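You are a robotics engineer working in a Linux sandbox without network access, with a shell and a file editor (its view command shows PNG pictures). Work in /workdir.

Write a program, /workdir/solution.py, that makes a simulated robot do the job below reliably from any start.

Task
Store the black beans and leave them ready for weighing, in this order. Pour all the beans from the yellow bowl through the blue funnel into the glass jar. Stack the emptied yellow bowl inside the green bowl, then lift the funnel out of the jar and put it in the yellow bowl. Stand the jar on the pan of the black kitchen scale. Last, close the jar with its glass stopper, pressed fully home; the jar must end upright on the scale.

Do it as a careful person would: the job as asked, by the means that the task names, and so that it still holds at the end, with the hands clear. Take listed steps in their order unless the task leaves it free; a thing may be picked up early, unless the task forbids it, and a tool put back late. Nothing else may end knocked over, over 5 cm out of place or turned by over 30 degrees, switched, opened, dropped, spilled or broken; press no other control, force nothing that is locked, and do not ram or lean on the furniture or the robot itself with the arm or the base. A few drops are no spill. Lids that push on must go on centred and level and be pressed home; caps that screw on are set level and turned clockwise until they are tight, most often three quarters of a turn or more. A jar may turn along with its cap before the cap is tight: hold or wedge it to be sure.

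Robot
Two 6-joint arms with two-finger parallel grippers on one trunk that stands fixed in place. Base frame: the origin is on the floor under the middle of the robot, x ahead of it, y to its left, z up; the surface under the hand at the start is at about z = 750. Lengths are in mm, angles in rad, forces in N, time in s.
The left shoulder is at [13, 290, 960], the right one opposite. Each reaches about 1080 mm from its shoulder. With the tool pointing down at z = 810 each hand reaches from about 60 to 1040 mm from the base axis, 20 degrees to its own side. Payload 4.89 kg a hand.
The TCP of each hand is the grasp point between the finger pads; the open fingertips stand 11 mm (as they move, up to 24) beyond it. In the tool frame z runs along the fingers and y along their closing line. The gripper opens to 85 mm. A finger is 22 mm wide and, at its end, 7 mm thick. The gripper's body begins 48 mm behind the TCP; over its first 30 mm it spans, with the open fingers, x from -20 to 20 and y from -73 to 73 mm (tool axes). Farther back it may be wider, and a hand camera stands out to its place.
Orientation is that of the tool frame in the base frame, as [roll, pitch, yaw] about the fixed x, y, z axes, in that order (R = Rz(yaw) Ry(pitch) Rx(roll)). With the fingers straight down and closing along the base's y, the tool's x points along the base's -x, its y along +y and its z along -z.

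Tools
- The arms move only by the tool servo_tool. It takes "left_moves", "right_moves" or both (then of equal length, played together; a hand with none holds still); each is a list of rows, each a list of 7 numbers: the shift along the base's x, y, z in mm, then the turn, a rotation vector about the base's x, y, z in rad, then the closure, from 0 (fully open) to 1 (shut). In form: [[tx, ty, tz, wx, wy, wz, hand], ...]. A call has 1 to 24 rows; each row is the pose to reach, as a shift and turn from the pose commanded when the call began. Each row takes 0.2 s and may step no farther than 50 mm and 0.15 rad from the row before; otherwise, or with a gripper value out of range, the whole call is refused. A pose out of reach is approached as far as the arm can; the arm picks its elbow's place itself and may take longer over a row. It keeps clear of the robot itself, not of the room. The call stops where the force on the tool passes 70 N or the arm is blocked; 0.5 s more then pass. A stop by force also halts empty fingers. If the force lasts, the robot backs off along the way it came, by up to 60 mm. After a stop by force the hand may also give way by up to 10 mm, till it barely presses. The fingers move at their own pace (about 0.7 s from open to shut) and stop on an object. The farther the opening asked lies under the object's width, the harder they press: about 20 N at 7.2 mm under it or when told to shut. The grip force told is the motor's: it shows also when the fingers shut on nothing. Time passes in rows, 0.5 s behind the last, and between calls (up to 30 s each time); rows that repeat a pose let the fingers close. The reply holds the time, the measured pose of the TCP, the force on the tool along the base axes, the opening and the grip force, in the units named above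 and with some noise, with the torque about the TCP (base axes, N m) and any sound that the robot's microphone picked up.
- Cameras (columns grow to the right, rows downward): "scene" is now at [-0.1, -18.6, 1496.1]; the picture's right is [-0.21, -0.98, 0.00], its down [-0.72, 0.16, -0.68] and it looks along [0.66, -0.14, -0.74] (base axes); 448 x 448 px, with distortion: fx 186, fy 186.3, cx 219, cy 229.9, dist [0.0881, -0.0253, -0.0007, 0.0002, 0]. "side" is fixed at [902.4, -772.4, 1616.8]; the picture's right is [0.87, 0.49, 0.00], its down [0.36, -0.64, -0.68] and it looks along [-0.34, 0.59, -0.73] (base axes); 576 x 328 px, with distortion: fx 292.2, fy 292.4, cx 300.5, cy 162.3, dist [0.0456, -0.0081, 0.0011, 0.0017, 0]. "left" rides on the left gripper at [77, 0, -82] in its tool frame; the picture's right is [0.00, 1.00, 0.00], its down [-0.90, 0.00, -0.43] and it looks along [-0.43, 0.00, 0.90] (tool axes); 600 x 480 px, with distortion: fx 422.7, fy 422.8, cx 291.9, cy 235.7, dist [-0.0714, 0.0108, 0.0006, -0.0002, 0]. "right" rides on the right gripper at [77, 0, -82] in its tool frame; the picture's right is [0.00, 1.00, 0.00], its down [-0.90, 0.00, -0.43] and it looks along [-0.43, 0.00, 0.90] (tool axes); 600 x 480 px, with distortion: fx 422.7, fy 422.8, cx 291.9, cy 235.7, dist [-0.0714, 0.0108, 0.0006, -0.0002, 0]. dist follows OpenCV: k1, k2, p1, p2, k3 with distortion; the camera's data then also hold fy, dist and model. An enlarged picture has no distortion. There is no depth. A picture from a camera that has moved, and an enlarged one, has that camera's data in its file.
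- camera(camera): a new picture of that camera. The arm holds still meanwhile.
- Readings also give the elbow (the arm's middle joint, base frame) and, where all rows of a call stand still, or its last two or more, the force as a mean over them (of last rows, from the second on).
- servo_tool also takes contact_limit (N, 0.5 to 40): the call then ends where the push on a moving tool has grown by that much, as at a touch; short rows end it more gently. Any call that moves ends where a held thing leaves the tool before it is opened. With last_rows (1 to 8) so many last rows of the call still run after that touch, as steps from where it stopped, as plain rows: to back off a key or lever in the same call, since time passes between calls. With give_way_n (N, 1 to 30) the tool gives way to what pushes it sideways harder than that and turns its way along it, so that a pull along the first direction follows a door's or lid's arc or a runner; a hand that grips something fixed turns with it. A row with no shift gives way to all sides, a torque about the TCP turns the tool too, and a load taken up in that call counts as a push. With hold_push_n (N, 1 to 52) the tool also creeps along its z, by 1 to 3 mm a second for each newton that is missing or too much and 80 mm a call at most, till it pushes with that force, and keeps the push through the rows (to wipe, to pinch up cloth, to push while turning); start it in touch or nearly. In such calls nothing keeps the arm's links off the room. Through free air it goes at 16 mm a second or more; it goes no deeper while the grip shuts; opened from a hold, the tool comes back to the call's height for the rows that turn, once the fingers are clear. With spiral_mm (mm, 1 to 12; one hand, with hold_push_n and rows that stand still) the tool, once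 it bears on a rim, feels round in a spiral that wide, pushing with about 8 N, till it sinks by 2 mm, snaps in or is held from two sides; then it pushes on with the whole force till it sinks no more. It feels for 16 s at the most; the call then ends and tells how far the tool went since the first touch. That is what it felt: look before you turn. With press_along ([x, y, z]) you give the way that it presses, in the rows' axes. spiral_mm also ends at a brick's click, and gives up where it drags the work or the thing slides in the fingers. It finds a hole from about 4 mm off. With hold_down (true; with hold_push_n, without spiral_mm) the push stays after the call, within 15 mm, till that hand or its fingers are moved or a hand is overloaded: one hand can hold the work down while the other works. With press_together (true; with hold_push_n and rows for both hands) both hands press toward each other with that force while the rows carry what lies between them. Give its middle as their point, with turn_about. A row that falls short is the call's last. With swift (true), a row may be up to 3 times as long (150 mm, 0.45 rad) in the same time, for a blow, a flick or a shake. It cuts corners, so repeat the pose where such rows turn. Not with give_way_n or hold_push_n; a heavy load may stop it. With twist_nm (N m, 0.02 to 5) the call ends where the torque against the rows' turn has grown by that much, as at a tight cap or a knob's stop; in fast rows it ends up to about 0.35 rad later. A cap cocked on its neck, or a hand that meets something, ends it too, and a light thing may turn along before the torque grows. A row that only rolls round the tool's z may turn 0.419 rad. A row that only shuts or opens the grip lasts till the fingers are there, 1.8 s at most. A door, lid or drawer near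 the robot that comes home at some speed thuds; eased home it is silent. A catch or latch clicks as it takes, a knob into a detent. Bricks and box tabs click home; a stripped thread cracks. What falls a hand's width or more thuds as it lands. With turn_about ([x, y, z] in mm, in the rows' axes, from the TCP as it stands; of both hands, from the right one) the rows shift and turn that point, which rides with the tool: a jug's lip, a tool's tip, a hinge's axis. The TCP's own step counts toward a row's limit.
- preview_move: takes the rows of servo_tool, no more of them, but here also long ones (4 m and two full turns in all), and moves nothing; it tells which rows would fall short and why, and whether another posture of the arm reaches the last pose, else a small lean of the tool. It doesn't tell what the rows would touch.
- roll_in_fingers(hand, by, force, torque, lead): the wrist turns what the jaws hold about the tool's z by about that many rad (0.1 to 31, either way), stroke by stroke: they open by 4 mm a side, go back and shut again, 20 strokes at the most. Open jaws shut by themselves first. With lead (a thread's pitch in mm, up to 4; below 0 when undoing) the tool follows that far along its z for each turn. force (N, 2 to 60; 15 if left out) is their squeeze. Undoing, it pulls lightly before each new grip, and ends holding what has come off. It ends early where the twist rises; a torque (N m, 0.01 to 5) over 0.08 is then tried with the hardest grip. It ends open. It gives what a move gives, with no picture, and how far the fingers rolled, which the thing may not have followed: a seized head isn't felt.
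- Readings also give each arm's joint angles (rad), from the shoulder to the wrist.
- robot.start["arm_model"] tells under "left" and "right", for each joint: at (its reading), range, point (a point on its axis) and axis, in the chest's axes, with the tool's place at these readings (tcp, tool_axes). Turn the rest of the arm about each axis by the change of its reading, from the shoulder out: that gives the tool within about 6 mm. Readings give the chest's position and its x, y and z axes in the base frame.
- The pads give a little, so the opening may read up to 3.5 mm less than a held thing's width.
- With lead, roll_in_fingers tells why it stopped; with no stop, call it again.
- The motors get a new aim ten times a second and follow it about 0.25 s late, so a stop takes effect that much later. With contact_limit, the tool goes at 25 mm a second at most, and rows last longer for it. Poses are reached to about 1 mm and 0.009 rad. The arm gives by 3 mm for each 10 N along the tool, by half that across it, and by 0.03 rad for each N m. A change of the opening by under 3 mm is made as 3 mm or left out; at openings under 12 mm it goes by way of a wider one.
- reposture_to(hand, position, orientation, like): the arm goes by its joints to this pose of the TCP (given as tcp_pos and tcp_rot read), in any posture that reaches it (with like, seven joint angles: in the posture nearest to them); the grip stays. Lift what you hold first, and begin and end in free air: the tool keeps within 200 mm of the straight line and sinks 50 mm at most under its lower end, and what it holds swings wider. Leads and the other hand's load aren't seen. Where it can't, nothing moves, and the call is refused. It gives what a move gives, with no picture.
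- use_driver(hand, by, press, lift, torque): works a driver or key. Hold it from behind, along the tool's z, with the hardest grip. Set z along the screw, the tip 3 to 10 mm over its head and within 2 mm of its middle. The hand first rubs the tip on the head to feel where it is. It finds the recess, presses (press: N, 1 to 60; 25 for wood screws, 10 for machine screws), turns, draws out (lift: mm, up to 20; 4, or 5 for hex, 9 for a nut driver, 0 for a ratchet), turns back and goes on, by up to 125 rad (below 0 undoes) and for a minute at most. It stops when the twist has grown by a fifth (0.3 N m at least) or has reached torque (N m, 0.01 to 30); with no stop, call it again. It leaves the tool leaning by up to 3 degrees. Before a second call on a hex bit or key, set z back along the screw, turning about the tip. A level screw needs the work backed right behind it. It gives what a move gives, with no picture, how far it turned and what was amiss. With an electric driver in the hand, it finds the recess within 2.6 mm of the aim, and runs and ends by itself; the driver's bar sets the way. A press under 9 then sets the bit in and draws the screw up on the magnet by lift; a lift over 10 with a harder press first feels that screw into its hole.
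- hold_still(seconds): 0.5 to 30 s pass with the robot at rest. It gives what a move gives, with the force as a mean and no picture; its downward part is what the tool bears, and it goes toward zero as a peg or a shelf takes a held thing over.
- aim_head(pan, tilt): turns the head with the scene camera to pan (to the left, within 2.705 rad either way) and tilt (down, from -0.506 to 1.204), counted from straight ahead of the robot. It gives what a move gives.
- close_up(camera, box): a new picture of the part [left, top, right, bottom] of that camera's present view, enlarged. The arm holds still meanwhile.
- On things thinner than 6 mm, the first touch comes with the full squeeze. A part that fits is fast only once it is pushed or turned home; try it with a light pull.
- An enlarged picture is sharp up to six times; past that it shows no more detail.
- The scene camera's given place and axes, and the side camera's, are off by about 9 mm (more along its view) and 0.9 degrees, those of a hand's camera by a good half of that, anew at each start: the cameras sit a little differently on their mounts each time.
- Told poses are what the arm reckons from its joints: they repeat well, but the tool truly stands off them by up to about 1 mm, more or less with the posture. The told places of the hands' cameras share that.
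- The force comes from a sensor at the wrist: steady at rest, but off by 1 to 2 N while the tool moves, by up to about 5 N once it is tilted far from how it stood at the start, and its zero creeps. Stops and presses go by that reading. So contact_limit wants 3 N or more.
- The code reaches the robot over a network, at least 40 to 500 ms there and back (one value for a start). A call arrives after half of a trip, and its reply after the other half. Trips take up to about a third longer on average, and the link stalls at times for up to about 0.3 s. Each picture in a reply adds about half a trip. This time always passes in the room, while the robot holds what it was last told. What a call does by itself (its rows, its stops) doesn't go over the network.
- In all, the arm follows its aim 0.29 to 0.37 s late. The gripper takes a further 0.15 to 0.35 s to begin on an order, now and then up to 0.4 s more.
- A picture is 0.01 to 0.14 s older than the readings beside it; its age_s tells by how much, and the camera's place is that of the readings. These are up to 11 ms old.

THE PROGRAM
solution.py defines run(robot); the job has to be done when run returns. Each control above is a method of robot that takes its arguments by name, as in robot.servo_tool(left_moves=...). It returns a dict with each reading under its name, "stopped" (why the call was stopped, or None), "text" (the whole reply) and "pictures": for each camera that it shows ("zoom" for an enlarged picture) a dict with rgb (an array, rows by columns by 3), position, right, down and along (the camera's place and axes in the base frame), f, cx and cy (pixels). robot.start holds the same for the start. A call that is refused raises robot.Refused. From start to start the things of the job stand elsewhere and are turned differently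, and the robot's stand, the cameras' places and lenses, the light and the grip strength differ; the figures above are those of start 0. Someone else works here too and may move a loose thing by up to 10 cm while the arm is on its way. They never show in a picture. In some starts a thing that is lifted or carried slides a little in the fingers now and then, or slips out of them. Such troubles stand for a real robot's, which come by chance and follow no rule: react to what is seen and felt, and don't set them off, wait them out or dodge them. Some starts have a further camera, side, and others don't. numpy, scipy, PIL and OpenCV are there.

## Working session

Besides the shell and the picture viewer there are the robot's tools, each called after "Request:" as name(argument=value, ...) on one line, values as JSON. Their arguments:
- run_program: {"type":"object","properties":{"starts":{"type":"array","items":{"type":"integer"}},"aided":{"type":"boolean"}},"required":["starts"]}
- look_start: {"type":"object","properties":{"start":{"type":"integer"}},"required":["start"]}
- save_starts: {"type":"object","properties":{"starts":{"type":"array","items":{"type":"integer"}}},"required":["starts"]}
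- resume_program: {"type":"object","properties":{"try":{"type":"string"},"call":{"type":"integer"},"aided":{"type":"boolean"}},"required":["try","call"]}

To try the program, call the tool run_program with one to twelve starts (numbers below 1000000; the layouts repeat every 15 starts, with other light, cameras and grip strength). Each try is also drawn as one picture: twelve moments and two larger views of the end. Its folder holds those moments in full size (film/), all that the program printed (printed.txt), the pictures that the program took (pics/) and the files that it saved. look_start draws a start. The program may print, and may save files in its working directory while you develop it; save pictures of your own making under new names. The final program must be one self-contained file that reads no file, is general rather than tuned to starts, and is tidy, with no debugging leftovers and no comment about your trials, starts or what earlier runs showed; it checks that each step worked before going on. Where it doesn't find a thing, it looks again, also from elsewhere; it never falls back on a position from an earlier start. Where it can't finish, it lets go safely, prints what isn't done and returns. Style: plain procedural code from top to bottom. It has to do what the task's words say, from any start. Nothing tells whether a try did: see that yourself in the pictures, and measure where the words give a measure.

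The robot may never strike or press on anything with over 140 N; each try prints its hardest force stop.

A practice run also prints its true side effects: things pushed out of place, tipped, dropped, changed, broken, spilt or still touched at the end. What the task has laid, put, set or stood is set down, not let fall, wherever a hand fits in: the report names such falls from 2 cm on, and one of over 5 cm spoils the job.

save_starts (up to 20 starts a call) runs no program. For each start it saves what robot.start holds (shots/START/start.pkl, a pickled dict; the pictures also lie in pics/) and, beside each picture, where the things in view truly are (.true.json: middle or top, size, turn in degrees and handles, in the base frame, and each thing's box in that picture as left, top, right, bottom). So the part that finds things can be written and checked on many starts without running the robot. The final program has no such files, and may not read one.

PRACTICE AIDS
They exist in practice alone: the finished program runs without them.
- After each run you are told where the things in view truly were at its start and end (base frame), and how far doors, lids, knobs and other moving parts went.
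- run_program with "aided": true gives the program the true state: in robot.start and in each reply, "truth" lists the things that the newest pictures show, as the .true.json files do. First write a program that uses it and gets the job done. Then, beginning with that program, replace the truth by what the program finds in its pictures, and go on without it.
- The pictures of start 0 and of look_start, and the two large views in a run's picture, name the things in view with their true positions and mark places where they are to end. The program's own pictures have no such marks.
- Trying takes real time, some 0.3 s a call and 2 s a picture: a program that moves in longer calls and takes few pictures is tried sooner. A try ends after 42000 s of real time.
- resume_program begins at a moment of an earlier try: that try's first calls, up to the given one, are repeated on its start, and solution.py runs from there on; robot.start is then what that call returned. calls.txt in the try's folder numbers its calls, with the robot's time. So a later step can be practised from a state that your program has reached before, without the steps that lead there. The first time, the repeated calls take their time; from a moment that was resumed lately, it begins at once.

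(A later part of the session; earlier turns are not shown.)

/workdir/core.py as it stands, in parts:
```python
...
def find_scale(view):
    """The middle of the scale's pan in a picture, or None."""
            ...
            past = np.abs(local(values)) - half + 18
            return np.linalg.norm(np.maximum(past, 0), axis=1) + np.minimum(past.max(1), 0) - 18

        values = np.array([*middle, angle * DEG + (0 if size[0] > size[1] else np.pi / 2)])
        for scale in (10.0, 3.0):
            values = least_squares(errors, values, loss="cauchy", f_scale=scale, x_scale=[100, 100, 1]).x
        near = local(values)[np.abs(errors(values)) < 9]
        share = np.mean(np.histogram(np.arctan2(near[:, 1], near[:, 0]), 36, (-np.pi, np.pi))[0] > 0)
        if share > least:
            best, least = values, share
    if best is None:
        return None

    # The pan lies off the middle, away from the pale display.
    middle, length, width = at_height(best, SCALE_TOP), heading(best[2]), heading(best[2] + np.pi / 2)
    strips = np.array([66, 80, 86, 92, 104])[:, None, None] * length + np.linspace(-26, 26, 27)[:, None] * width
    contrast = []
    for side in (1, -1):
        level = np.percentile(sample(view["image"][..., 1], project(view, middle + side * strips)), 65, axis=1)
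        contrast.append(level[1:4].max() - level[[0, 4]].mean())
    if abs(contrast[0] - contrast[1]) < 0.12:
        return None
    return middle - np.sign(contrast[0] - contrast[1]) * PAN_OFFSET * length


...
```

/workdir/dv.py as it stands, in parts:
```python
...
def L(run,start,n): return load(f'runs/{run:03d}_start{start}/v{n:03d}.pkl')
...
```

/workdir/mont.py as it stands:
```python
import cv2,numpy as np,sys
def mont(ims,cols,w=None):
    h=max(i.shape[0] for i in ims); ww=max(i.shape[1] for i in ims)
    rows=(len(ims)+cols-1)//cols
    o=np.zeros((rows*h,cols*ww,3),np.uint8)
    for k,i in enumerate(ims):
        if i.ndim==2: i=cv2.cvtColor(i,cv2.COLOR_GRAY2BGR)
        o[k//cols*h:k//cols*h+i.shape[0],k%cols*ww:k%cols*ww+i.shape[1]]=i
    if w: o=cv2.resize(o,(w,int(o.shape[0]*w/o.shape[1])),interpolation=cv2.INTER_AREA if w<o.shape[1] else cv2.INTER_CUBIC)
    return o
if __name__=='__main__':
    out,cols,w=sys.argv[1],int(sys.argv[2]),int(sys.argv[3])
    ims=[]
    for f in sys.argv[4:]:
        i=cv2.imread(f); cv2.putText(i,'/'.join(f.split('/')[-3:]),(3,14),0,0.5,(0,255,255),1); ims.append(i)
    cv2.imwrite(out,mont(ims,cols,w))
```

```bash
cd /workdir && cat src/e_search.py src/dev.py
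```

```text
# ---------------------------------------------------------------- looking for things

def find(view, name):
    """Where a thing is in a picture, or None. Bowls and funnel are given by their rim, the jar by its lip."""
    if name == "scale":
        return find_scale(view)
    if name in ("jar", "stopper"):
        return find_glass(view, name, heights[name])
    found = find_coloured(view, name, heights[name], least=0.35)
    return found and found[0]


def head_views():
    """Enlarged pictures of the table from the head's camera."""
    scene = as_view(state["robot"].start["pictures"]["scene"])
    for y in (-250, 150):
        corners = [(x, y + side, z) for x in (290, 1000) for side in (-380, 380) for z in (TABLE, FUNNEL_TOP)]
        pixels = np.clip(project(scene, corners), 0, np.array(scene["image"].shape[1::-1]) - 1)
        box = [int(v) for v in (*pixels.min(0), *pixels.max(0))]
        yield as_view(state["robot"].close_up(camera="scene", box=box)["pictures"]["zoom"])


def aim_camera(hand, target, distance, dip, azimuths=None):
    """Point the hand's camera at a target from a side that the arm can reach. False if there is none."""
    if azimuths is None:
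        camera_side = -tool_pose(hand)[1][:, 0]
        azimuths = np.arctan2(camera_side[1], camera_side[0]) + np.array([0, 45, -45, 90, -90, 135, -135, 180]) * DEG
    for azimuth in azimuths:
        position, axes = viewpoint(target, distance, azimuth, dip)
        if position[2] > TABLE + 150 and can_reach(hand, (position, axes)):
            return travel(hand, position, axes)
    return False


def sight(hand, target, distance=280, dip=86 * DEG):
    """A picture of a place from above; from farther or more aslant where the arm cannot get there."""
    for farther, lower in ((0, 0), (30, 15), (60, 28), (160, 40)):
        if aim_camera(hand, target, distance + farther, dip - lower * DEG):
            break
    return look(hand)


def watch(hand, target, azimuths):
    """Set a hand's camera where it sees, from the side, what the other hand does at a target."""
    for distance, dip in ((330, 48), (420, 45), (520, 40)):
        if aim_camera(hand, target, distance, dip * DEG, azimuths):
            return look(hand)
    raise GiveUp(f"the {hand} camera cannot get a view of the work")


def hints(hand, name):
    """Places to look for a thing: where it was, where the head sees it, where a sweep of the hand sees it."""
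    if name in places:
        yield places[name]
        yield find(sight(hand, places[name], 450), name)
    park(hand)
    for view in head_views():
        yield find(view, name)
    side = 1 if hand == "left" else -1
    for x, y in ((650, 250), (650, -50), (450, -50), (450, 250), (800, 150), (800, 450), (500, 500)):
        yield find(sight(hand, np.array([x, side * y, TABLE]), 480, 70 * DEG), name)


def locate(hand, name):
    """Measure where a thing is from close by, searching for it if need be."""
    set_opening(hand, OPEN)
    for guess in hints(hand, name):
        for _ in range(0 if guess is None else 3):
            state["view"] = sight(hand, guess, LOOK_FROM[name][0], LOOK_FROM[name][1] * DEG)
            found = find(state["view"], name)
            if found is None:
                break
            if apart(found, guess) < 20:
                places[name] = found
                return found
            guess = found
    raise GiveUp(f"the {NAMES[name]} was not found")


def calibrate(hand):
    """Correct the mount of a hand's camera from several pictures of the bowls and the funnel."""
    for _ in range(3):
        state["mount"][hand] = np.zeros(6)
        locate(hand, "yellow")
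        views = [state["view"]]
        for name, distance, side, dip in (("yellow", 430, 0, 62), ("yellow", 350, 0, 42), ("yellow", 280, 90, 80),
                                          ("blue", 220, 90, 62), ("blue", 220, -90, 62), ("yellow", 280, -90, 80)):
            target = places.get(name, places["yellow"] + 80 * UP)
            azimuths = bearing(hand, target) + np.array([side, side * 0.7, side * 0.4, 20]) * DEG
            if aim_camera(hand, target, distance, dip * DEG, azimuths):
                views.append(look(hand))
        sights = []
        for view in views:
            for colour, z in (("yellow", TABLE + BOWL_HEIGHT), ("green", TABLE + BOWL_HEIGHT), ("blue", FUNNEL_TOP)):
                found = find_coloured(view, colour, z, free=True, least=0.4)
                if found:
                    sights.append((view, colour, at_height(found[0], z), found[2]))
        if len(sights) >= 4:
            state["mount"][hand], agreement = fit_mount(sights)
            if agreement > 0.4:
                return
    raise GiveUp(f"the {hand} camera's pictures do not agree")




# ================= practice only =================
import pickle as _pk, time as _time, sys as _sys
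_T={'n':0,'truth':{}, 'first':{},'rel':{}}
_K={'yellow':'yellow bowl','green':'green bowl','blue':'glass jar','jar':'glass jar','stopper':'glass stopper','scale':'kitchen scale pan'}
def _note(r):
    for t in r.get('truth') or []:
        n=t['name']
        if n=='bowl': continue
        _T['truth'][n]=t
        c=np.array(t.get('centre',t.get('top')),float)
        if n not in list(_K.values())+['funnel']: continue
        held=None
        for h in ('left','right'):
            p,R=tool_pose(h)
            if state['closure'][h]>0.99 and holds(h,1.5,84) and np.linalg.norm(c-p)<100 and n in ({'left':['glass stopper'],'right':['glass jar'] if holds(h,60,84) else ['yellow bowl'] if 'funnel' not in _stack() else ['funnel']}[h]): held=R.T@(c-p)
        if held is not None:
            if n not in _T['rel'] or np.linalg.norm(held-_T['rel'][n])>2.2: _log('INHAND v%d'%(_T['n']+1),n,held,'tilt',t.get('tilt')); _T['rel'][n]=held
            _T['first'].pop(n,None); continue
        if n not in _T['first'] and _T['rel'].pop(n,None) is not None: _log('PUT v%d'%(_T['n']+1),n,c,'tilt',t.get('tilt'))
        if n in _T['first'] and np.linalg.norm(c-_T['first'][n])>3: _log('MOVED v%d'%(_T['n']+1),n,_T['first'][n],'->',c,'tilt',t.get('tilt'),_stack())
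        _T['first'][n]=c
    _T['bowls']=[t for t in r.get('truth') or [] if t['name']=='bowl']
def _log(*a):
    print('%.0f'%state['reply']['time'],*[np.round(x,1).tolist() if isinstance(x,np.ndarray) else round(x,2) if isinstance(x,float) else x for x in a])
def _stack():
    f=_sys._getframe(1); o=[]
    while f and f.f_code.co_name!='run': o.append(f.f_code.co_name+('' if 'name' not in f.f_locals else ':'+str(f.f_locals['name']))); f=f.f_back
    return '<'.join(x for x in o if not x.startswith(('_','<','look','move<','servo')))
def _save(r,p,hand,mount):
    _note(r); _T['n']+=1
    _pk.dump(dict(pic={k:v for k,v in p.items() if k!='rgb'},png=cv2.imencode('.png',p['rgb'])[1],mount=mount,truth=r.get('truth'),known=dict(_T['truth']),reply={k:v for k,v in state['reply'].items() if k not in('pictures','arm_model','text','truth')},tag=_stack(),hand=hand,places=dict(places),heights=dict(heights)),open('v%03d.pkl'%_T['n'],'wb'))
def look(hand):
    r=state['robot'].camera(camera=hand); p=r['pictures'][hand]; _save(r,p,hand,state['mount'][hand])
    return as_view(p,state['mount'][hand])
def _true(name):
    t=_T['truth'].get(_K[name]); return None if t is None else np.array(t.get('centre',t.get('top')))
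def _wrap(n,after):
    f=globals().get(n)
    if f is None: return
    def _g(*a,**k):
        r=f(*a,**k); after(r,*a,**k); return r
    globals()[n]=_g
_wrap('locate',lambda r,h,n:_log('locate v%d'%_T['n'],h,n,r,'err',None if _true(n) is None else (r-_true(n))[:2]))
_wrap('fit_mount',lambda r,s:_log('mount',r[0]*[1,1,1,1000,1000,1000],'agree',float(r[1]),len(s)))
def _held(r,hand,colour,hold,views):
    if r is None: return _log('held not seen v%d'%_T['n'],colour)
    p,R=tool_pose(hand); c,a=p+R@r[0],R@r[1]; e=None; bad=False
    if colour=='yellow' and _T.get('bowls'):
        t=min(_T['bowls'],key=lambda t:np.linalg.norm(t['centre']-c)); e=(c-29*a-t['centre']).round(1).tolist(),t['tilt']; bad=np.linalg.norm(e[0])>2
    if bad or np.linalg.norm(r[0]-hold[0])>1.5 or angle_between(r[1],hold[1])>1.5*DEG: _log('held v%d'%_T['n'],colour,r[0],r[1]*57.3,'tilt %.1f'%(np.arccos(a[2])/DEG),'err',e,'w',state['reply'][hand+'_grip_width'])
_wrap('see_held',_held)
def _srv(r,hand,rows,**o):
    h=[l for l in r['text'].split('\n') if 'heard' in l]
    st=(r['stopped'] or '').replace('the force on the tool changed by as much as was asked','TOUCH').split('; the commanded')[0]
    if r['stopped'] or h or 'hold_push_n' in o: _log('servo',st[:150],o.get('hold_push_n',''),h,r[hand+'_tcp_pos'],r[hand+'_wrist_force'],'w',r[hand+'_grip_width'],_stack())
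_wrap('servo',_srv)
_wrap('move',lambda r,h,p,*a,**k: None if r or state['reply']['stopped'] else _log('SHORT',h,np.array(p),tool_pose(h)[0],_stack()))
_wrap('set_opening',lambda r,h,w: _log('grip',h,r) if w==0 else None)
for _n in ('nested','beans_seen','funnel_in_bowl'):
    _wrap(_n,lambda r,*a,_n=_n,**k:_log(_n,'v%d'%_T['n'],'->',r))
_wrap('funnel_stays',lambda r,*a: None if r else _log('FUNNEL NOT STAYING'))
_stack_bowls=stack_bowls
def stack_bowls(hold):
    _stack_bowls(hold); sight('right',places['blue'],480,80*DEG); _log('spill view v%d'%_T['n'])
_run=run
def run(robot):
    t=_time.time(); state['reply']=robot.start; state['closure']={'left':0,'right':0}; _note(robot.start); _run(robot); print('real',round(_time.time()-t),'pics',_T['n'])
```

```bash
cd /workdir && cat src/f_steps.py
```

```text
# ---------------------------------------------------------------- room for the hand

def room(points, radii, skip):
    """The least gap between some balls and the things on the table, apart from those to skip."""
    gaps = [30.0]
    for name, radius, top in (("blue", 66, 0), ("jar", JAR_RADIUS, 0), ("green", BOWL_RADIUS, 0),
                              ("yellow", BOWL_RADIUS, 0), ("stopper", STOPPER_RADIUS, 5)):
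        if name in places and name not in skip:
            outside = np.linalg.norm(points[:, :2] - places[name][:2], axis=1) - radius
            above = points[:, 2] - places[name][2] - top
            gap = np.hypot(np.maximum(outside, 0), np.maximum(above, 0)) + np.minimum(np.maximum(outside, above), 0)
            gaps.append(np.min(gap - radii))
    return min(gaps)


def best_grip(hand, candidates, back, skip):
    """Of (cost, position, axes) grips, the reachable one with the most room for the least cost."""
    rated = []
    for cost, position, axes in candidates:
        way = [position - axes[:, 2] * back * part + UP * lift for part, lift in ((0, 0), (0.5, 0), (1, 0), (1, 60))]
        gap = min(room(point + HAND_BALLS[:, :3] @ axes.T, HAND_BALLS[:, 3], skip) for point in way)
        rated.append((cost - gap, gap, position, axes))
    for _, gap, position, axes in sorted(rated, key=lambda entry: entry[0]):
        if gap > 2 and can_reach(hand, (position - axes[:, 2] * back + 60 * UP, axes), (position, axes)):
            return position, axes
    raise GiveUp("the hand has no room for its grip")


def withdraw(hand, distance):
    shift(hand, -tool_pose(hand)[1][:, 2] * distance, step=12)


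def pinch_rim(colour, centre, position, axes, width):
    """Close in on a rim, watching that it stays put, and pinch it. Returns the hold, or None."""
    travel("right", position - axes[:, 2] * 60, axes)
    set_opening("right", width)
    for tolerance in (15, 5):
        view = look("right")
        normals = tangent_planes(view, colour, colour_patches(view, colour))
        seen, _, share = fit_body([(view, normals)], OUTLINE[colour], centre)
        position, moved, centre = position + seen - centre, apart(seen, centre), seen
        if share < 0.2 or moved > tolerance or not move("right", position, axes, contact_limit=4):
            withdraw("right", 40)
            return None
    set_opening("right", 0)
    if not holds("right", 1.5, 12):
        set_opening("right", width)
        withdraw("right", 60)
        return None
    return axes.T @ (centre - position), axes.T @ UP


def carry(hand, hold, centre, axis, axes, step=25.0, turn_step=0.12, **options):
    return move(hand, *pose_for(hold, centre, axis, axes), step, turn_step, hold[0], **options)


def held_centre(hand, hold):
    position, axes = tool_pose(hand)
    return position + axes @ hold[0]


def pinches():
    return holds("right", 1.5, 12)


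# ---------------------------------------------------------------- the yellow bowl

def bowl_grips(centre, liked_yaw):
    return [(3 * abs(wrap(yaw - liked_yaw)), centre + about_z(yaw) @ BOWL_GRIP_PLACE, about_z(yaw) @ BOWL_GRIP_AXES)
            for yaw in np.arange(24) * 15 * DEG]


def bowl_hold(hold, left_view):
    """The right hand's hold on the bowl as both hands' cameras see it now; None if the bowl is lost."""
    if not pinches():
        return None
    return see_held("right", "yellow", hold, [left_view, look("right")]) or hold


def take_bowl():
    """Pinch the yellow bowl's rim and lift the bowl above everything else. Returns the hold."""
    for _ in range(6):
        centre = locate("right", "yellow")
        grips = bowl_grips(centre, bearing("right", centre) + 70 * DEG)
        position, axes = best_grip("right", grips, 60, ["yellow"])
        hold = pinch_rim("yellow", centre, position, axes, 30)
        if hold is None:
            continue
        away = unit(at_height(centre - places["blue"], 0)) * (apart(centre, places["blue"]) < 150)
        if shift("right", 8 * away + 8 * UP, step=5) and shift("right", 12 * away + 12 * UP, step=8) and pinches():
            if carry("right", hold, at_height(held_centre("right", hold), BOWL_TRAVEL), UP, axes, 20) and pinches():
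                return hold
        if pinches():
            raise GiveUp("the yellow bowl could not be lifted")
    raise GiveUp("the yellow bowl could not be gripped")


def pour_target(direction, tilt, back=0.0):
    """Centre, axis and tool axes for the bowl, tilted with its lip in the funnel's mouth."""
    frame = about_z(direction) @ about_y(tilt)
    height = np.interp(tilt / DEG, [0, 15, 30, 45, 55, 68, 80, 90, 112], [73, 58, 40, 23, 13, 3.5, -2.5, -6, -7])
    lip = places["blue"] + about_z(direction) @ (LIP_PLACE + [-back, 0, height + back])
    return lip - frame[:, 0] * BOWL_RADIUS, frame[:, 2], frame @ BOWL_GRIP_AXES


def pour_direction(hold):
    for offset in (104, 98, 110, 92):
        direction = bearing("right", places["blue"]) + offset * DEG
        tilts = np.array([0, 30, 60, 90, LAST_TILT]) * DEG
        if can_reach("right", *(pose_for(hold, *pour_target(direction, tilt)) for tilt in tilts)):
            return direction
    raise GiveUp("the funnel is out of reach for pouring")


def funnel_stays(view):
    normals = tangent_planes(view, "blue", colour_patches(view, "blue"))
    return confirmed(view, normals, FUNNEL_OUTLINE, places["blue"], slack=2.0) > 0.27


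def beans_seen(view, centre):
    """Whether dark spots show inside the yellow bowl; the finger on its rim is not counted."""
    spots = 0
    for contour in colour_patches(view, "yellow")[:1]:
        inside = cv2.drawContours(np.zeros(view["image"].shape[:2], np.uint8), [contour], -1, 1, cv2.FILLED)
        dark = cv2.GaussianBlur(view["image"][..., 0], (0, 0), 0.8) < 0.33
        spots = np.sum(dark & (cv2.erode(inside, np.ones((7, 7), np.uint8)) > 0))
    return spots * (np.linalg.norm(centre - view["position"]) / view["lens"][0, 0]) ** 2 > 10


def tilt_bowl(hold, direction):
    """Tilt the bowl slowly over the funnel and back. Returns the hold and whether the bowl is empty."""
    for tilt in (30, 50, 62, 70, 76, 81, 86, 91, 97, 104, LAST_TILT):
        carry("right", hold, *pour_target(direction, tilt * DEG), 15, 0.006 if tilt > 62 else 0.04)
        view = look("left")
        hold = bowl_hold(hold, view)
        if hold is None:
            return None, False
        if not funnel_stays(view):
            break
    for back in (80, 50):
        if back <= tilt:
            carry("right", hold, *pour_target(direction, back * DEG, 8), 20, 0.1)
    empty = not beans_seen(look("left"), held_centre("right", hold))
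    for back in (25, 0):
        carry("right", hold, *pour_target(direction, back * DEG, 8), 25, 0.1)
    return hold if pinches() else None, empty


def pour_beans():
    """Pour the beans through the funnel. Returns the hold on the emptied bowl, if it is still held."""
    hold = None
    for _ in range(6):
        if hold is None:
            park("left")
            locate("right", "blue")
            hold = take_bowl()
        direction = pour_direction(hold)
        carry("right", hold, *pour_target(direction, 0))
        view = watch("left", places["blue"], direction + np.array([135, 147, 160]) * DEG)
        hold = bowl_hold(hold, view)
        if hold is None:
            continue
        if not funnel_stays(view):
            carry("right", hold, *pour_target(direction, 0, 110))
            locate("left", "blue")
            park("left")
            continue
        hold, empty = tilt_bowl(hold, direction)
        if empty:
            park("left")
            return hold
    raise GiveUp("the bowl could not be emptied")


def lower_into_green(hold):
    """Carry the yellow bowl over the green one, lower it until the finger nears the rim, and let go."""
    for _ in range(5):
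        green = places["green"]
        carry("right", hold, at_height(held_centre("right", hold), BOWL_TRAVEL), UP, tool_pose("right")[1])
        _, axes = best_grip("right", bowl_grips(green + 20 * UP, bearing("right", green) + 70 * DEG), 60,
                            ["yellow", "green"])
        carry("right", hold, at_height(green, BOWL_TRAVEL), UP, axes)
        view = watch("left", green + 40 * UP, bearing("left", green) + np.array([-25, -10, 5]) * DEG)
        hold = bowl_hold(hold, view)
        if hold is None:
            return
        for rise in (90, 55):
            seen = find(view, "green")
            if seen is None or apart(seen, green) > 8:
                break
            carry("right", hold, seen + rise * UP, UP, axes, 15)
            view = look("left") if rise > 60 else view
            hold = bowl_hold(hold, view) if rise > 60 else hold
            if hold is None:
                return
        else:
            places["green"] = seen
            lean = axes @ BOWL_GRIP_AXES.T @ about_x(5 * DEG)[:, 2]
            carry("right", hold, seen + 20 * UP, lean, axes, 8, contact_limit=4)
            set_opening("right", 16)
            withdraw("right", 60)
            return
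        if seen is None:
            carry("right", hold, at_height(green, BOWL_TRAVEL), UP, axes)
            carry("right", hold, at_height(green, BOWL_TRAVEL) - 200 * heading(bearing("right", green)), UP, axes)
            seen = locate("left", "green")
        places["green"] = seen
        park("left")
    raise GiveUp("the green bowl could not be reached")


def nested():
    """Whether the yellow bowl is seen sitting in the green one."""
    park("left")
    set_opening("right", OPEN)
    found = find_coloured(sight("right", places["green"], 290, 68 * DEG), "yellow", TABLE + BOWL_HEIGHT, free=True)
    if not found:
        return False
    places["yellow"] = found[0]
    rise = found[0][2] - TABLE - BOWL_HEIGHT
    return apart(found[0], places["green"]) < 15 and 4 < rise < NESTED_RISE + 9 and found[1][2] > np.cos(15 * DEG)


def stack_bowls(hold):
    for _ in range(4):
        lower_into_green(hold or take_bowl())
        if nested():
            heights["yellow"] = places["yellow"][2]
            return
        hold = None
    raise GiveUp("the yellow bowl does not sit in the green one")


# ---------------------------------------------------------------- the funnel

def take_funnel():
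    """Pinch the funnel's rim between its tabs and lift it out of the jar. Returns the hold, or None."""
    centre = locate("right", "blue")
    tabs = funnel_tabs(state["view"], centre, UP)
    grips = []
    for side in np.array([90, -90, 75, -75, 105, -105]) * DEG:
        frame = about_z(np.arctan2(tabs[1], tabs[0]) + side)
        for flip in (90, -90):
            axes = frame @ about_y(6 * DEG) @ about_z(flip * DEG) @ FINGERS_DOWN
            cost = 20 * abs(np.cos(side)) + 3 * (frame[:, 0] @ heading(bearing("right", centre)))
            grips.append((cost, centre + frame @ [FUNNEL_RADIUS - 1, 0, 5], axes))
    hold = pinch_rim("blue", centre, *best_grip("right", grips, 60, ["blue", "jar"]), 26)
    if hold is None:
        return None
    places["jar"] = at_height(centre, heights["jar"])
    shift("right", 62 * UP, step=10)
    return hold if pinches() else None


def lower_into_yellow(hold):
    """Carry the funnel over the stacked bowls, lower it until it touches, and let go."""
    axes = tool_pose("right")[1]
    for _ in range(5):
        bowl = places["yellow"]
        for centre in (at_height(held_centre("right", hold), FUNNEL_TOP + 62), at_height(bowl, FUNNEL_TOP + 62),
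                       bowl + (FUNNEL_HEIGHT + 25) * UP):
            if not carry("right", hold, centre, UP, axes) and not pinches():
                return
        found = find_coloured(look("right"), "yellow", bowl[2], least=0.25)
        if found and apart(found[0], bowl) < 12:
            places["yellow"], floor = found[0], found[0] - (BOWL_HEIGHT - 5) * UP
            carry("right", hold, floor + (FUNNEL_HEIGHT + 30) * UP, UP, axes, 12)
            carry("right", hold, floor + (FUNNEL_HEIGHT - 8) * UP, UP, axes, 3, contact_limit=3)
            set_opening("right", 22)
            shift("right", 60 * UP, step=10)
            return
        if found:
            places["yellow"] = found[0]
        else:
            carry("right", hold, at_height(bowl, FUNNEL_TOP + 62) - 200 * heading(bearing("right", bowl)), UP, axes)
            locate("left", "yellow")
            park("left")
    raise GiveUp("the yellow bowl could not be reached")


def funnel_in_bowl():
    """Whether the funnel is seen inside the yellow bowl's rim."""
    set_opening("right", OPEN)
    view = sight("right", places["yellow"], 330)
    found = find_coloured(view, "yellow", heights["yellow"], least=0.25)
    patches = colour_patches(view, "blue")
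    if not found or not patches or cv2.contourArea(patches[0]) < 1500:
        return False
    places["yellow"] = places["green"] = found[0]
    middle = on_plane(view, patches[0].mean(0), heights["yellow"])[0]
    if apart(middle, found[0]) > 45:
        return False
    places["blue"] = found[0] + 25 * UP
    return True


def move_funnel():
    for _ in range(5):
        hold = take_funnel()
        if hold:
            lower_into_yellow(hold)
            if funnel_in_bowl():
                return
    raise GiveUp("the funnel is not in the yellow bowl")


# ---------------------------------------------------------------- the jar

def grip_glass(hand, name, depth, radius):
    """Come down on a glass thing, watching that it stays put, and grip it across its top."""
    top = locate(hand, name)
    grips = [(4 * abs(wrap(yaw)), top - depth * UP, about_z(yaw) @ FINGERS_DOWN) for yaw in np.arange(12) * 30 * DEG]
    position, axes = best_grip(hand, grips, 60, [name])
    travel(hand, top + 48 * UP, axes)
    seen = find(look(hand), name)
    if seen is None or apart(seen, top) > 6:
        return False
    position = seen - depth * UP
    if move(hand, position, axes, contact_limit=4) and abs(set_opening(hand, 0) - 2 * radius) < 4:
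        return True
    set_opening(hand, OPEN)
    withdraw(hand, 50)
    return False


def move_jar():
    for _ in range(5):
        pan = locate("right", "scale")
        if not grip_glass("right", "jar", JAR_GRIP, LIP_RADIUS):
            continue
        start = tool_pose("right")[0]
        way = np.linspace(at_height(start, SCALE_TOP + 20), at_height(pan, SCALE_TOP + 20), 30)
        clear = room(way, JAR_RADIUS, ["jar"]) > 12
        level = (SCALE_TOP + 22 if clear else TABLE + 115) + JAR_HEIGHT - JAR_GRIP
        if move("right", at_height(start, level), step=8) and move("right", at_height(pan, level), step=20):
            move("right", pan + (22 + JAR_HEIGHT - JAR_GRIP) * UP, step=10)
            look("right")
            watch("left", pan, bearing("left", pan) + np.array([-45, -30, -15]) * DEG)
            shift("right", -30 * UP, step=3, contact_limit=4)
        places["jar"] = at_height(tool_pose("right")[0], SCALE_TOP + JAR_HEIGHT)
        set_opening("right", OPEN)
        withdraw("right", 50)
        park("left")
        heights["jar"] = SCALE_TOP + JAR_HEIGHT
        if apart(locate("right", "jar"), locate("right", "scale")) < 25:
            return
    raise GiveUp("the jar does not stand on the scale")


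# ---------------------------------------------------------------- the stopper

def close_jar():
    for _ in range(5):
        park("right")
        if not grip_glass("left", "stopper", STOPPER_GRIP, KNOB_RADIUS):
            continue
        look("left")
        lip = places["jar"]
        hover = lip + (STOPPER_HEIGHT - STOPPER_GRIP + 28) * UP
        move("left", at_height(tool_pose("left")[0], hover[2]), step=15)
        look("left")
        move("left", hover + [45, 0, 60], step=25)
        look("left")
        if not move("left", hover, step=25):
            continue
        aim_camera("right", lip + 20 * UP, 290, 22 * DEG, np.array([90, 75, 60]) * DEG)
        look("right")
        look("left")
        shift("left", -20 * UP, step=10)
        shift("left", -30 * UP, step=2, contact_limit=6)
        look("right")
        for push in (15, 30, 50):
            if "snap" in servo("left", np.zeros((10, 6)), hold_push_n=push)["text"]:
                break
        servo("left", np.zeros((8, 6)), hold_push_n=2)
        set_opening("left", OPEN)
        withdraw("left", 50)
        look("left")
        look("right")
        return


def run(robot):
    state.update(robot=robot, reply=robot.start, closure={"left": 0.0, "right": 0.0},
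                 mount={"left": np.zeros(6), "right": np.zeros(6)})
    places.clear()
    heights.update(yellow=TABLE + BOWL_HEIGHT, green=TABLE + BOWL_HEIGHT, blue=FUNNEL_TOP, jar=TABLE + JAR_HEIGHT,
                   stopper=TABLE + STOPPER_HEIGHT)
    try:
        for view in head_views():
            for name in ("yellow", "green", "blue", "scale", "stopper"):
                found = find(view, name)
                if found is not None:
                    places[name] = found
        park("right")
        calibrate("left")
        park("left")
        calibrate("right")
        locate("right", "green")
        stack_bowls(pour_beans())
        move_funnel()
        move_jar()
        close_jar()
    except GiveUp as trouble:
        print("Not done:", trouble)
    park("left")
    park("right")
```

```bash
cd /workdir && cat dv.py mkex.py ex1.py t7.py; ls runs; ls runs/011_start5 | head -100 | tr '\n' ' '
```

```text
from core import *
import pickle,glob,sys
from mont import mont
def load(f):
    d=pickle.load(open(f,'rb')); d['pic']['rgb']=cv2.imdecode(d['png'],1); d['view']=as_view(d['pic'],d['mount']); return d
def L(run,start,n): return load(f'runs/{run:03d}_start{start}/v{n:03d}.pkl')
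def bgr(v): return np.clip(v['image'][...,::-1]*190,0,255).astype(np.uint8).copy()
def pose_of(d,h): r=d['reply']; return np.array(r[h+'_tcp_pos']),Rotation.from_euler('xyz',r[h+'_tcp_rot']).as_matrix()
def edges(v,col,im):
    for c in colour_patches(v,col): cv2.polylines(im,[c],True,(255,0,255),1)
    return im
def tagged(pat,tag):
    for f in sorted(glob.glob(f'runs/{pat}/v*.pkl')):
        if tag in pickle.load(open(f,'rb'))['tag']: yield f,load(f)
if __name__=='__main__':
    run,cols,w=map(int,sys.argv[1:4]); ims=[]
    for a in sys.argv[4:]:
        col=None
        if ':' in a: a,col=a.split(':')
        q=list(map(int,a.split('/')))
        if len(q)==3: run,start,n=q
        elif len(q)==2: start,n=q
        else: n=q[0]
        d=L(run,start,n); im=bgr(d['view'])
        if col: edges(d['view'],{'y':'yellow','g':'green','b':'blue'}[col],im)
        cv2.putText(im,f"{run}/{start}/{n} t{d['reply']['time']:.0f} "+d['tag'][:35],(3,20),0,0.6,(0,0,255),2); ims.append(im)
    cv2.imwrite('v/a.png',mont(ims,cols,w))
# builds an experiment solution.py that goes on from the picture vN of a try
import sys,pickle,glob,numpy as np
run,start,n,body=int(sys.argv[1]),int(sys.argv[2]),int(sys.argv[3]),sys.argv[4]
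dirn=f'runs/{run:03d}_start{start}'
d=pickle.load(open(f'{dirn}/v{n:03d}.pkl','rb')); st=pickle.load(open(f'shots/{start%15}/start.pkl' if start>54 else f'shots/{start}/start.pkl','rb'))
mounts={}
for k in range(1,n+1):
    e=pickle.load(open(f'{dirn}/v{k:03d}.pkl','rb')); mounts[e['hand']]=e['mount'].tolist()
cams=[l.split() for l in open(dirn+'/calls.txt') if l.split()[-1]=='camera']
print('resume call',cams[n-1])
keep={k:st[k] for k in ('arm_model','chest position','chest axes')}
r=d['reply']; cl={h:(1.0 if r[h+'_gripper_force']>3 else float(np.clip(1-r[h+'_grip_width']/85,0,1))) for h in('left','right')}
pre=f'''
class _R:
    def __init__(s,r): s.r=r; s.start=dict(r.start); s.start.update({keep!r})
    def __getattr__(s,n): return getattr(s.r,n)
def _setup(robot):
    state.update(robot=_R(robot),reply={ {k:v for k,v in r.items()}!r},closure={cl!r},mount={{k:np.array(v) for k,v in {mounts!r}.items()}})
    places.update({{k:np.array(v) for k,v in { {k:v.tolist() for k,v in d['places'].items()}!r}.items()}}); heights.update({ {k:float(v) for k,v in d['heights'].items()}!r})
'''
open('solution.py','w').write(open('core.py').read()+open('src/dev.py').read()+pre+open(body).read())
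def run(robot):
    _setup(robot)
    hold=np.array([9.3,-62.0,21.3]),unit(np.array([-33.7,-18.6,-42.4])); direction=bearing('right',places['blue'])+104*DEG
    global LIP_PLACE; LIP_PLACE=np.array([-18.,-1,0])
    carry("right", hold, *pour_target(direction, 30*DEG), 15, 0.04)
    carry("right", hold, *pour_target(direction, 50*DEG), 15, 0.04)
    for k,t in enumerate(list(range(55,70,3))+list(np.arange(70,104,1.5))):
        c,a,R=pour_target(direction, t*DEG,1.5)
        carry("right", hold, c,a,turn(a*6*DEG*(-1)**k)@R, 15, 0.075); look('right')
    look('left')
from dv import *
import types,core
def fake(start,d):
    st=pickle.load(open(f'shots/{start}/start.pkl','rb'))
    state.update(robot=types.SimpleNamespace(start=st),reply=d['reply'] if d else st)
    places.clear()
    if d: places.update(d['places'])
def ik(hand,*poses):
    limits = np.array(state["robot"].start["arm_model"][hand]["range"])[JOINTS]
    angles, start = reading(hand, "joint angles")[JOINTS], tool_pose(hand)
    print(limits.T)
    for end in poses:
        for position, axes in path(hand, start, end, 120, 0.5):
            for _ in range(25):
                now, now_axes, points, directions = arm_pose(hand, angles)
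                error = np.r_[(position - now) / 300, turn_vector(axes @ now_axes.T)]
                if np.linalg.norm(error) < 0.004: break
                jacobian = np.vstack([np.cross(directions, now - points).T / 300, directions.T])
                change = np.linalg.solve(jacobian.T @ jacobian + 1e-4 * np.eye(6), jacobian.T @ error)
                angles = np.clip(angles + change * min(1, 0.4 / np.abs(change).max()), *limits.T)
            else: print('FAIL')
        print(angles.round(2),points[3:,2].round(),np.sin(angles[4]).round(2))
        start = end
if __name__=='__main__':
    d=load('runs/009_start4/v019.pkl'); fake(4,d); print(reading('right','joint angles'))
    hold=BOWL_GRIP_AXES.T@-BOWL_GRIP_PLACE,BOWL_GRIP_AXES.T@UP
    direction=bearing('right',places['blue'])+108*DEG
    ik('right',*(pose_for(hold,*pour_target(direction,t*DEG)) for t in (0,30,60,90,112)))
002_start9
003_start9
004_start9
005_start9
008_start0
009_start1
009_start2
009_start3
009_start4
010_start1
010_start2
010_start3
010_start4
011_start10
011_start11
011_start5
011_start6
011_start7
011_start8
012_start8
013_start8
calls.txt film film.png pics printed.txt solution.py v001.pkl v002.pkl v003.pkl v004.pkl v005.pkl v006.pkl v007.pkl v008.pkl v009.pkl v010.pkl v011.pkl v012.pkl v013.pkl v014.pkl v015.pkl v016.pkl v017.pkl v018.pkl v019.pkl v020.pkl v021.pkl v022.pkl v023.pkl v024.pkl v025.pkl v026.pkl v027.pkl v028.pkl v029.pkl v030.pkl v031.pkl v032.pkl v033.pkl v034.pkl v035.pkl v036.pkl v037.pkl v038.pkl v039.pkl v040.pkl v041.pkl v042.pkl v043.pkl v044.pkl v045.pkl v046.pkl v047.pkl v048.pkl v049.pkl v050.pkl v051.pkl v052.pkl v053.pkl v054.pkl v055.pkl v056.pkl v057.pkl v058.pkl v059.pkl v060.pkl v061.pkl v062.pkl v063.pkl v064.pkl v065.pkl v066.pkl v067.pkl v068.pkl v069.pkl v070.pkl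 v071.pkl v072.pkl v073.pkl v074.pkl v075.pkl v076.pkl v077.pkl v078.pkl v079.pkl v080.pkl 
```

```bash
cd /workdir && python3 dv.py 11 2 1400 5/74 5/77 && cat runs/011_start5/printed.txt | tail -30
```

```text
7 locate v2 left yellow [645.0, -158.5, 808.0] err [-3.0, -5.5]
17 mount [4.9, 6.3, 2.1, -3.5, -8.3, 22.9] agree 0.9 6
26 locate v6 right yellow [648.0, -155.4, 808.0] err [-0.0, -2.4]
44 mount [3.4, 0.9, 0.9, -0.2, -3.4, 1.1] agree 0.91 13
48 locate v13 right green [609.9, -496.7, 808.0] err [0.9, 0.3]
52 locate v14 right blue [773.5, -163.1, 892.0] err [0.5, 0.9]
54 locate v15 right yellow [648.5, -153.1, 808.0] err [0.5, -0.1]
73 grip right 5.6
85 INHAND v18 yellow bowl [39.9, -43.6, 63.5] tilt None
85 held v19 yellow [10.3, -60.5, 23.2] [-32.3, -18.3, -43.7] tilt 2.1 err ([-0.7, 0.0, -0.2], 2) w 5.6
147 beans_seen v42 -> True
190 FUNNEL NOT STAYING
194 beans_seen v61 -> False
212 INHAND v62 yellow bowl [37.9, -44.9, 64.0] tilt None
233 PUT v66 yellow bowl [603.0, -494.0, 769.0] tilt None
233 nested v66 -> True
242 spill view v67
246 locate v68 right blue [773.7, -163.5, 892.0] err [0.7, 0.5]
259 grip right 5.3
267 INHAND v71 funnel [-5.0, 36.0, 46.0] tilt 2
272 servo stopped in row 12 (right hand): TOUCH  [] [566.5, -496.9, 847.4] [0.0, -0.2, 1.1] w 5.3 move<carry<lower_into_yellow<move_funnel
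281 PUT v72 funnel [608.0, -504.0, 804.0] tilt 5
281 funnel_in_bowl v72 -> True
Not done: the scale was not found
real 373 pics 80
```

View /workdir/v/a.png

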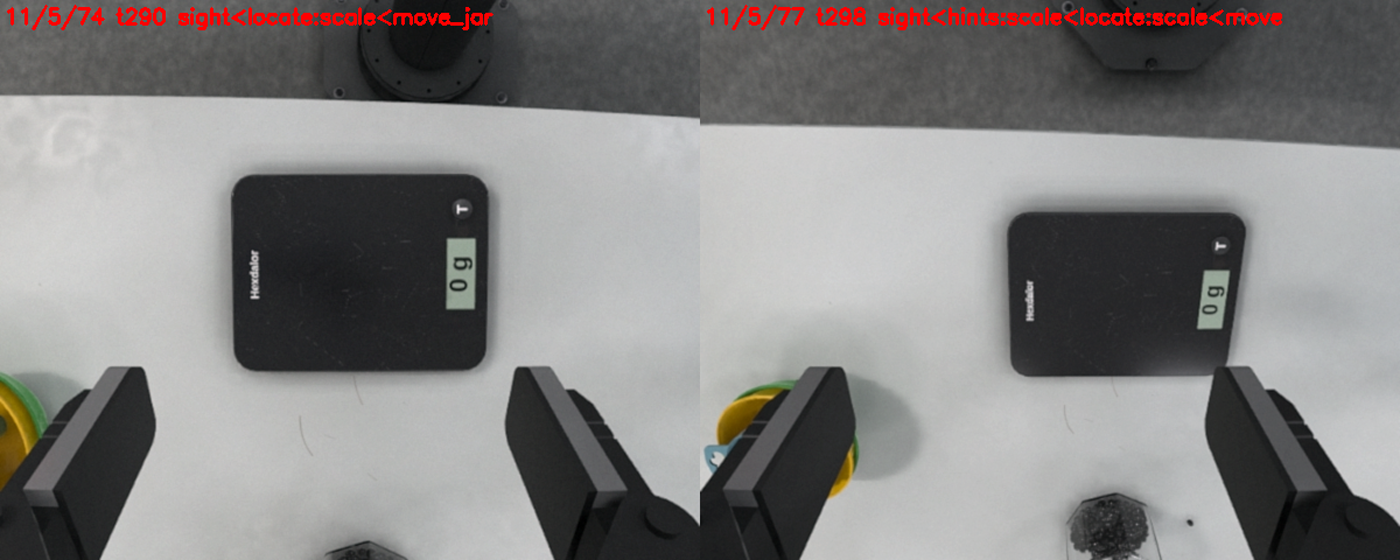

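```bash
cd /workdir && cat > t15.py <<'E'
from dv import *
import core,inspect
src=inspect.getsource(core.find_scale).replace("        if share > least:","        print('share',share,values,size)\n        if share > least:").replace("    if abs(contrast[0]","    print('contrast',contrast)\n    if abs(contrast[0]")
exec(src)
for n in (73,74,77):
    d=L(11,5,n); print(n,find_scale(d['view']),[t for t in d['known'].values() if 'scale' in t['name']])
E
python3 t15.py
```

```text
share 0.3888888888888889 [ 877.88552739 -490.85422813    2.28046126] (144.2327423095703, 265.0086364746094)
share 0.6666666666666666 [ 471.12086787 -168.07267173    1.57062023] (145.22579956054688, 219.68743896484375)
contrast [np.float32(0.6544932), np.float32(0.5302175)]
73 [ 471.11769813 -186.07267145  768.        ] [{'name': 'kitchen scale pan', 'top': [470.0, -186.0, 768.0], 'size': [146.0, 140.0], 'yaw': -180.0}, {'name': 'kitchen scale', 'centre': [470.0, -168.0, 759.0], 'size': [170.0, 220.0, 18.0], 'yaw': -180.0, 'tilt': 0, 'foot_top_z': [750.0, 768.0]}, {'name': 'kitchen scale tare button', 'centre': [415.0, -82.0, 769.0], 'handles': [[415.0, -82.0, 771.0]], 'moves': 'slides', 'axis': [0.0, 0.0, -1.0], 'now': -0.0, 'shut_open': [0.0, 2.0]}]
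share 1.0 [ 471.49210888 -168.01440416    1.57282322] (169.45777893066406, 219.5098876953125)
contrast [np.float32(0.66717017), np.float32(0.5751981)]
74 None [{'name': 'kitchen scale pan', 'top': [470.0, -186.0, 768.0], 'size': [146.0, 140.0], 'yaw': -180.0}, {'name': 'kitchen scale', 'centre': [470.0, -168.0, 759.0], 'size': [170.0, 220.0, 18.0], 'yaw': -180.0, 'tilt': 0, 'foot_top_z': [750.0, 768.0]}, {'name': 'kitchen scale tare button', 'centre': [415.0, -82.0, 769.0], 'handles': [[415.0, -82.0, 771.0]], 'moves': 'slides', 'axis': [0.0, 0.0, -1.0], 'now': -0.0, 'shut_open': [0.0, 2.0]}]
share 0.3888888888888889 [ 680.35191846 -490.10803337    2.28537694] (141.784423828125, 271.8984069824219)
77 None [{'name': 'kitchen scale pan', 'top': [470.0, -186.0, 768.0], 'size': [146.0, 140.0], 'yaw': -180.0}, {'name': 'kitchen scale', 'centre': [470.0, -168.0, 759.0], 'size': [170.0, 220.0, 18.0], 'yaw': -180.0, 'tilt': 0, 'foot_top_z': [750.0, 768.0]}, {'name': 'kitchen scale tare button', 'centre': [415.0, -82.0, 769.0], 'handles': [[415.0, -82.0, 771.0]], 'moves': 'slides', 'axis': [0.0, 0.0, -1.0], 'now': -0.0, 'shut_open': [0.0, 2.0]}]
```

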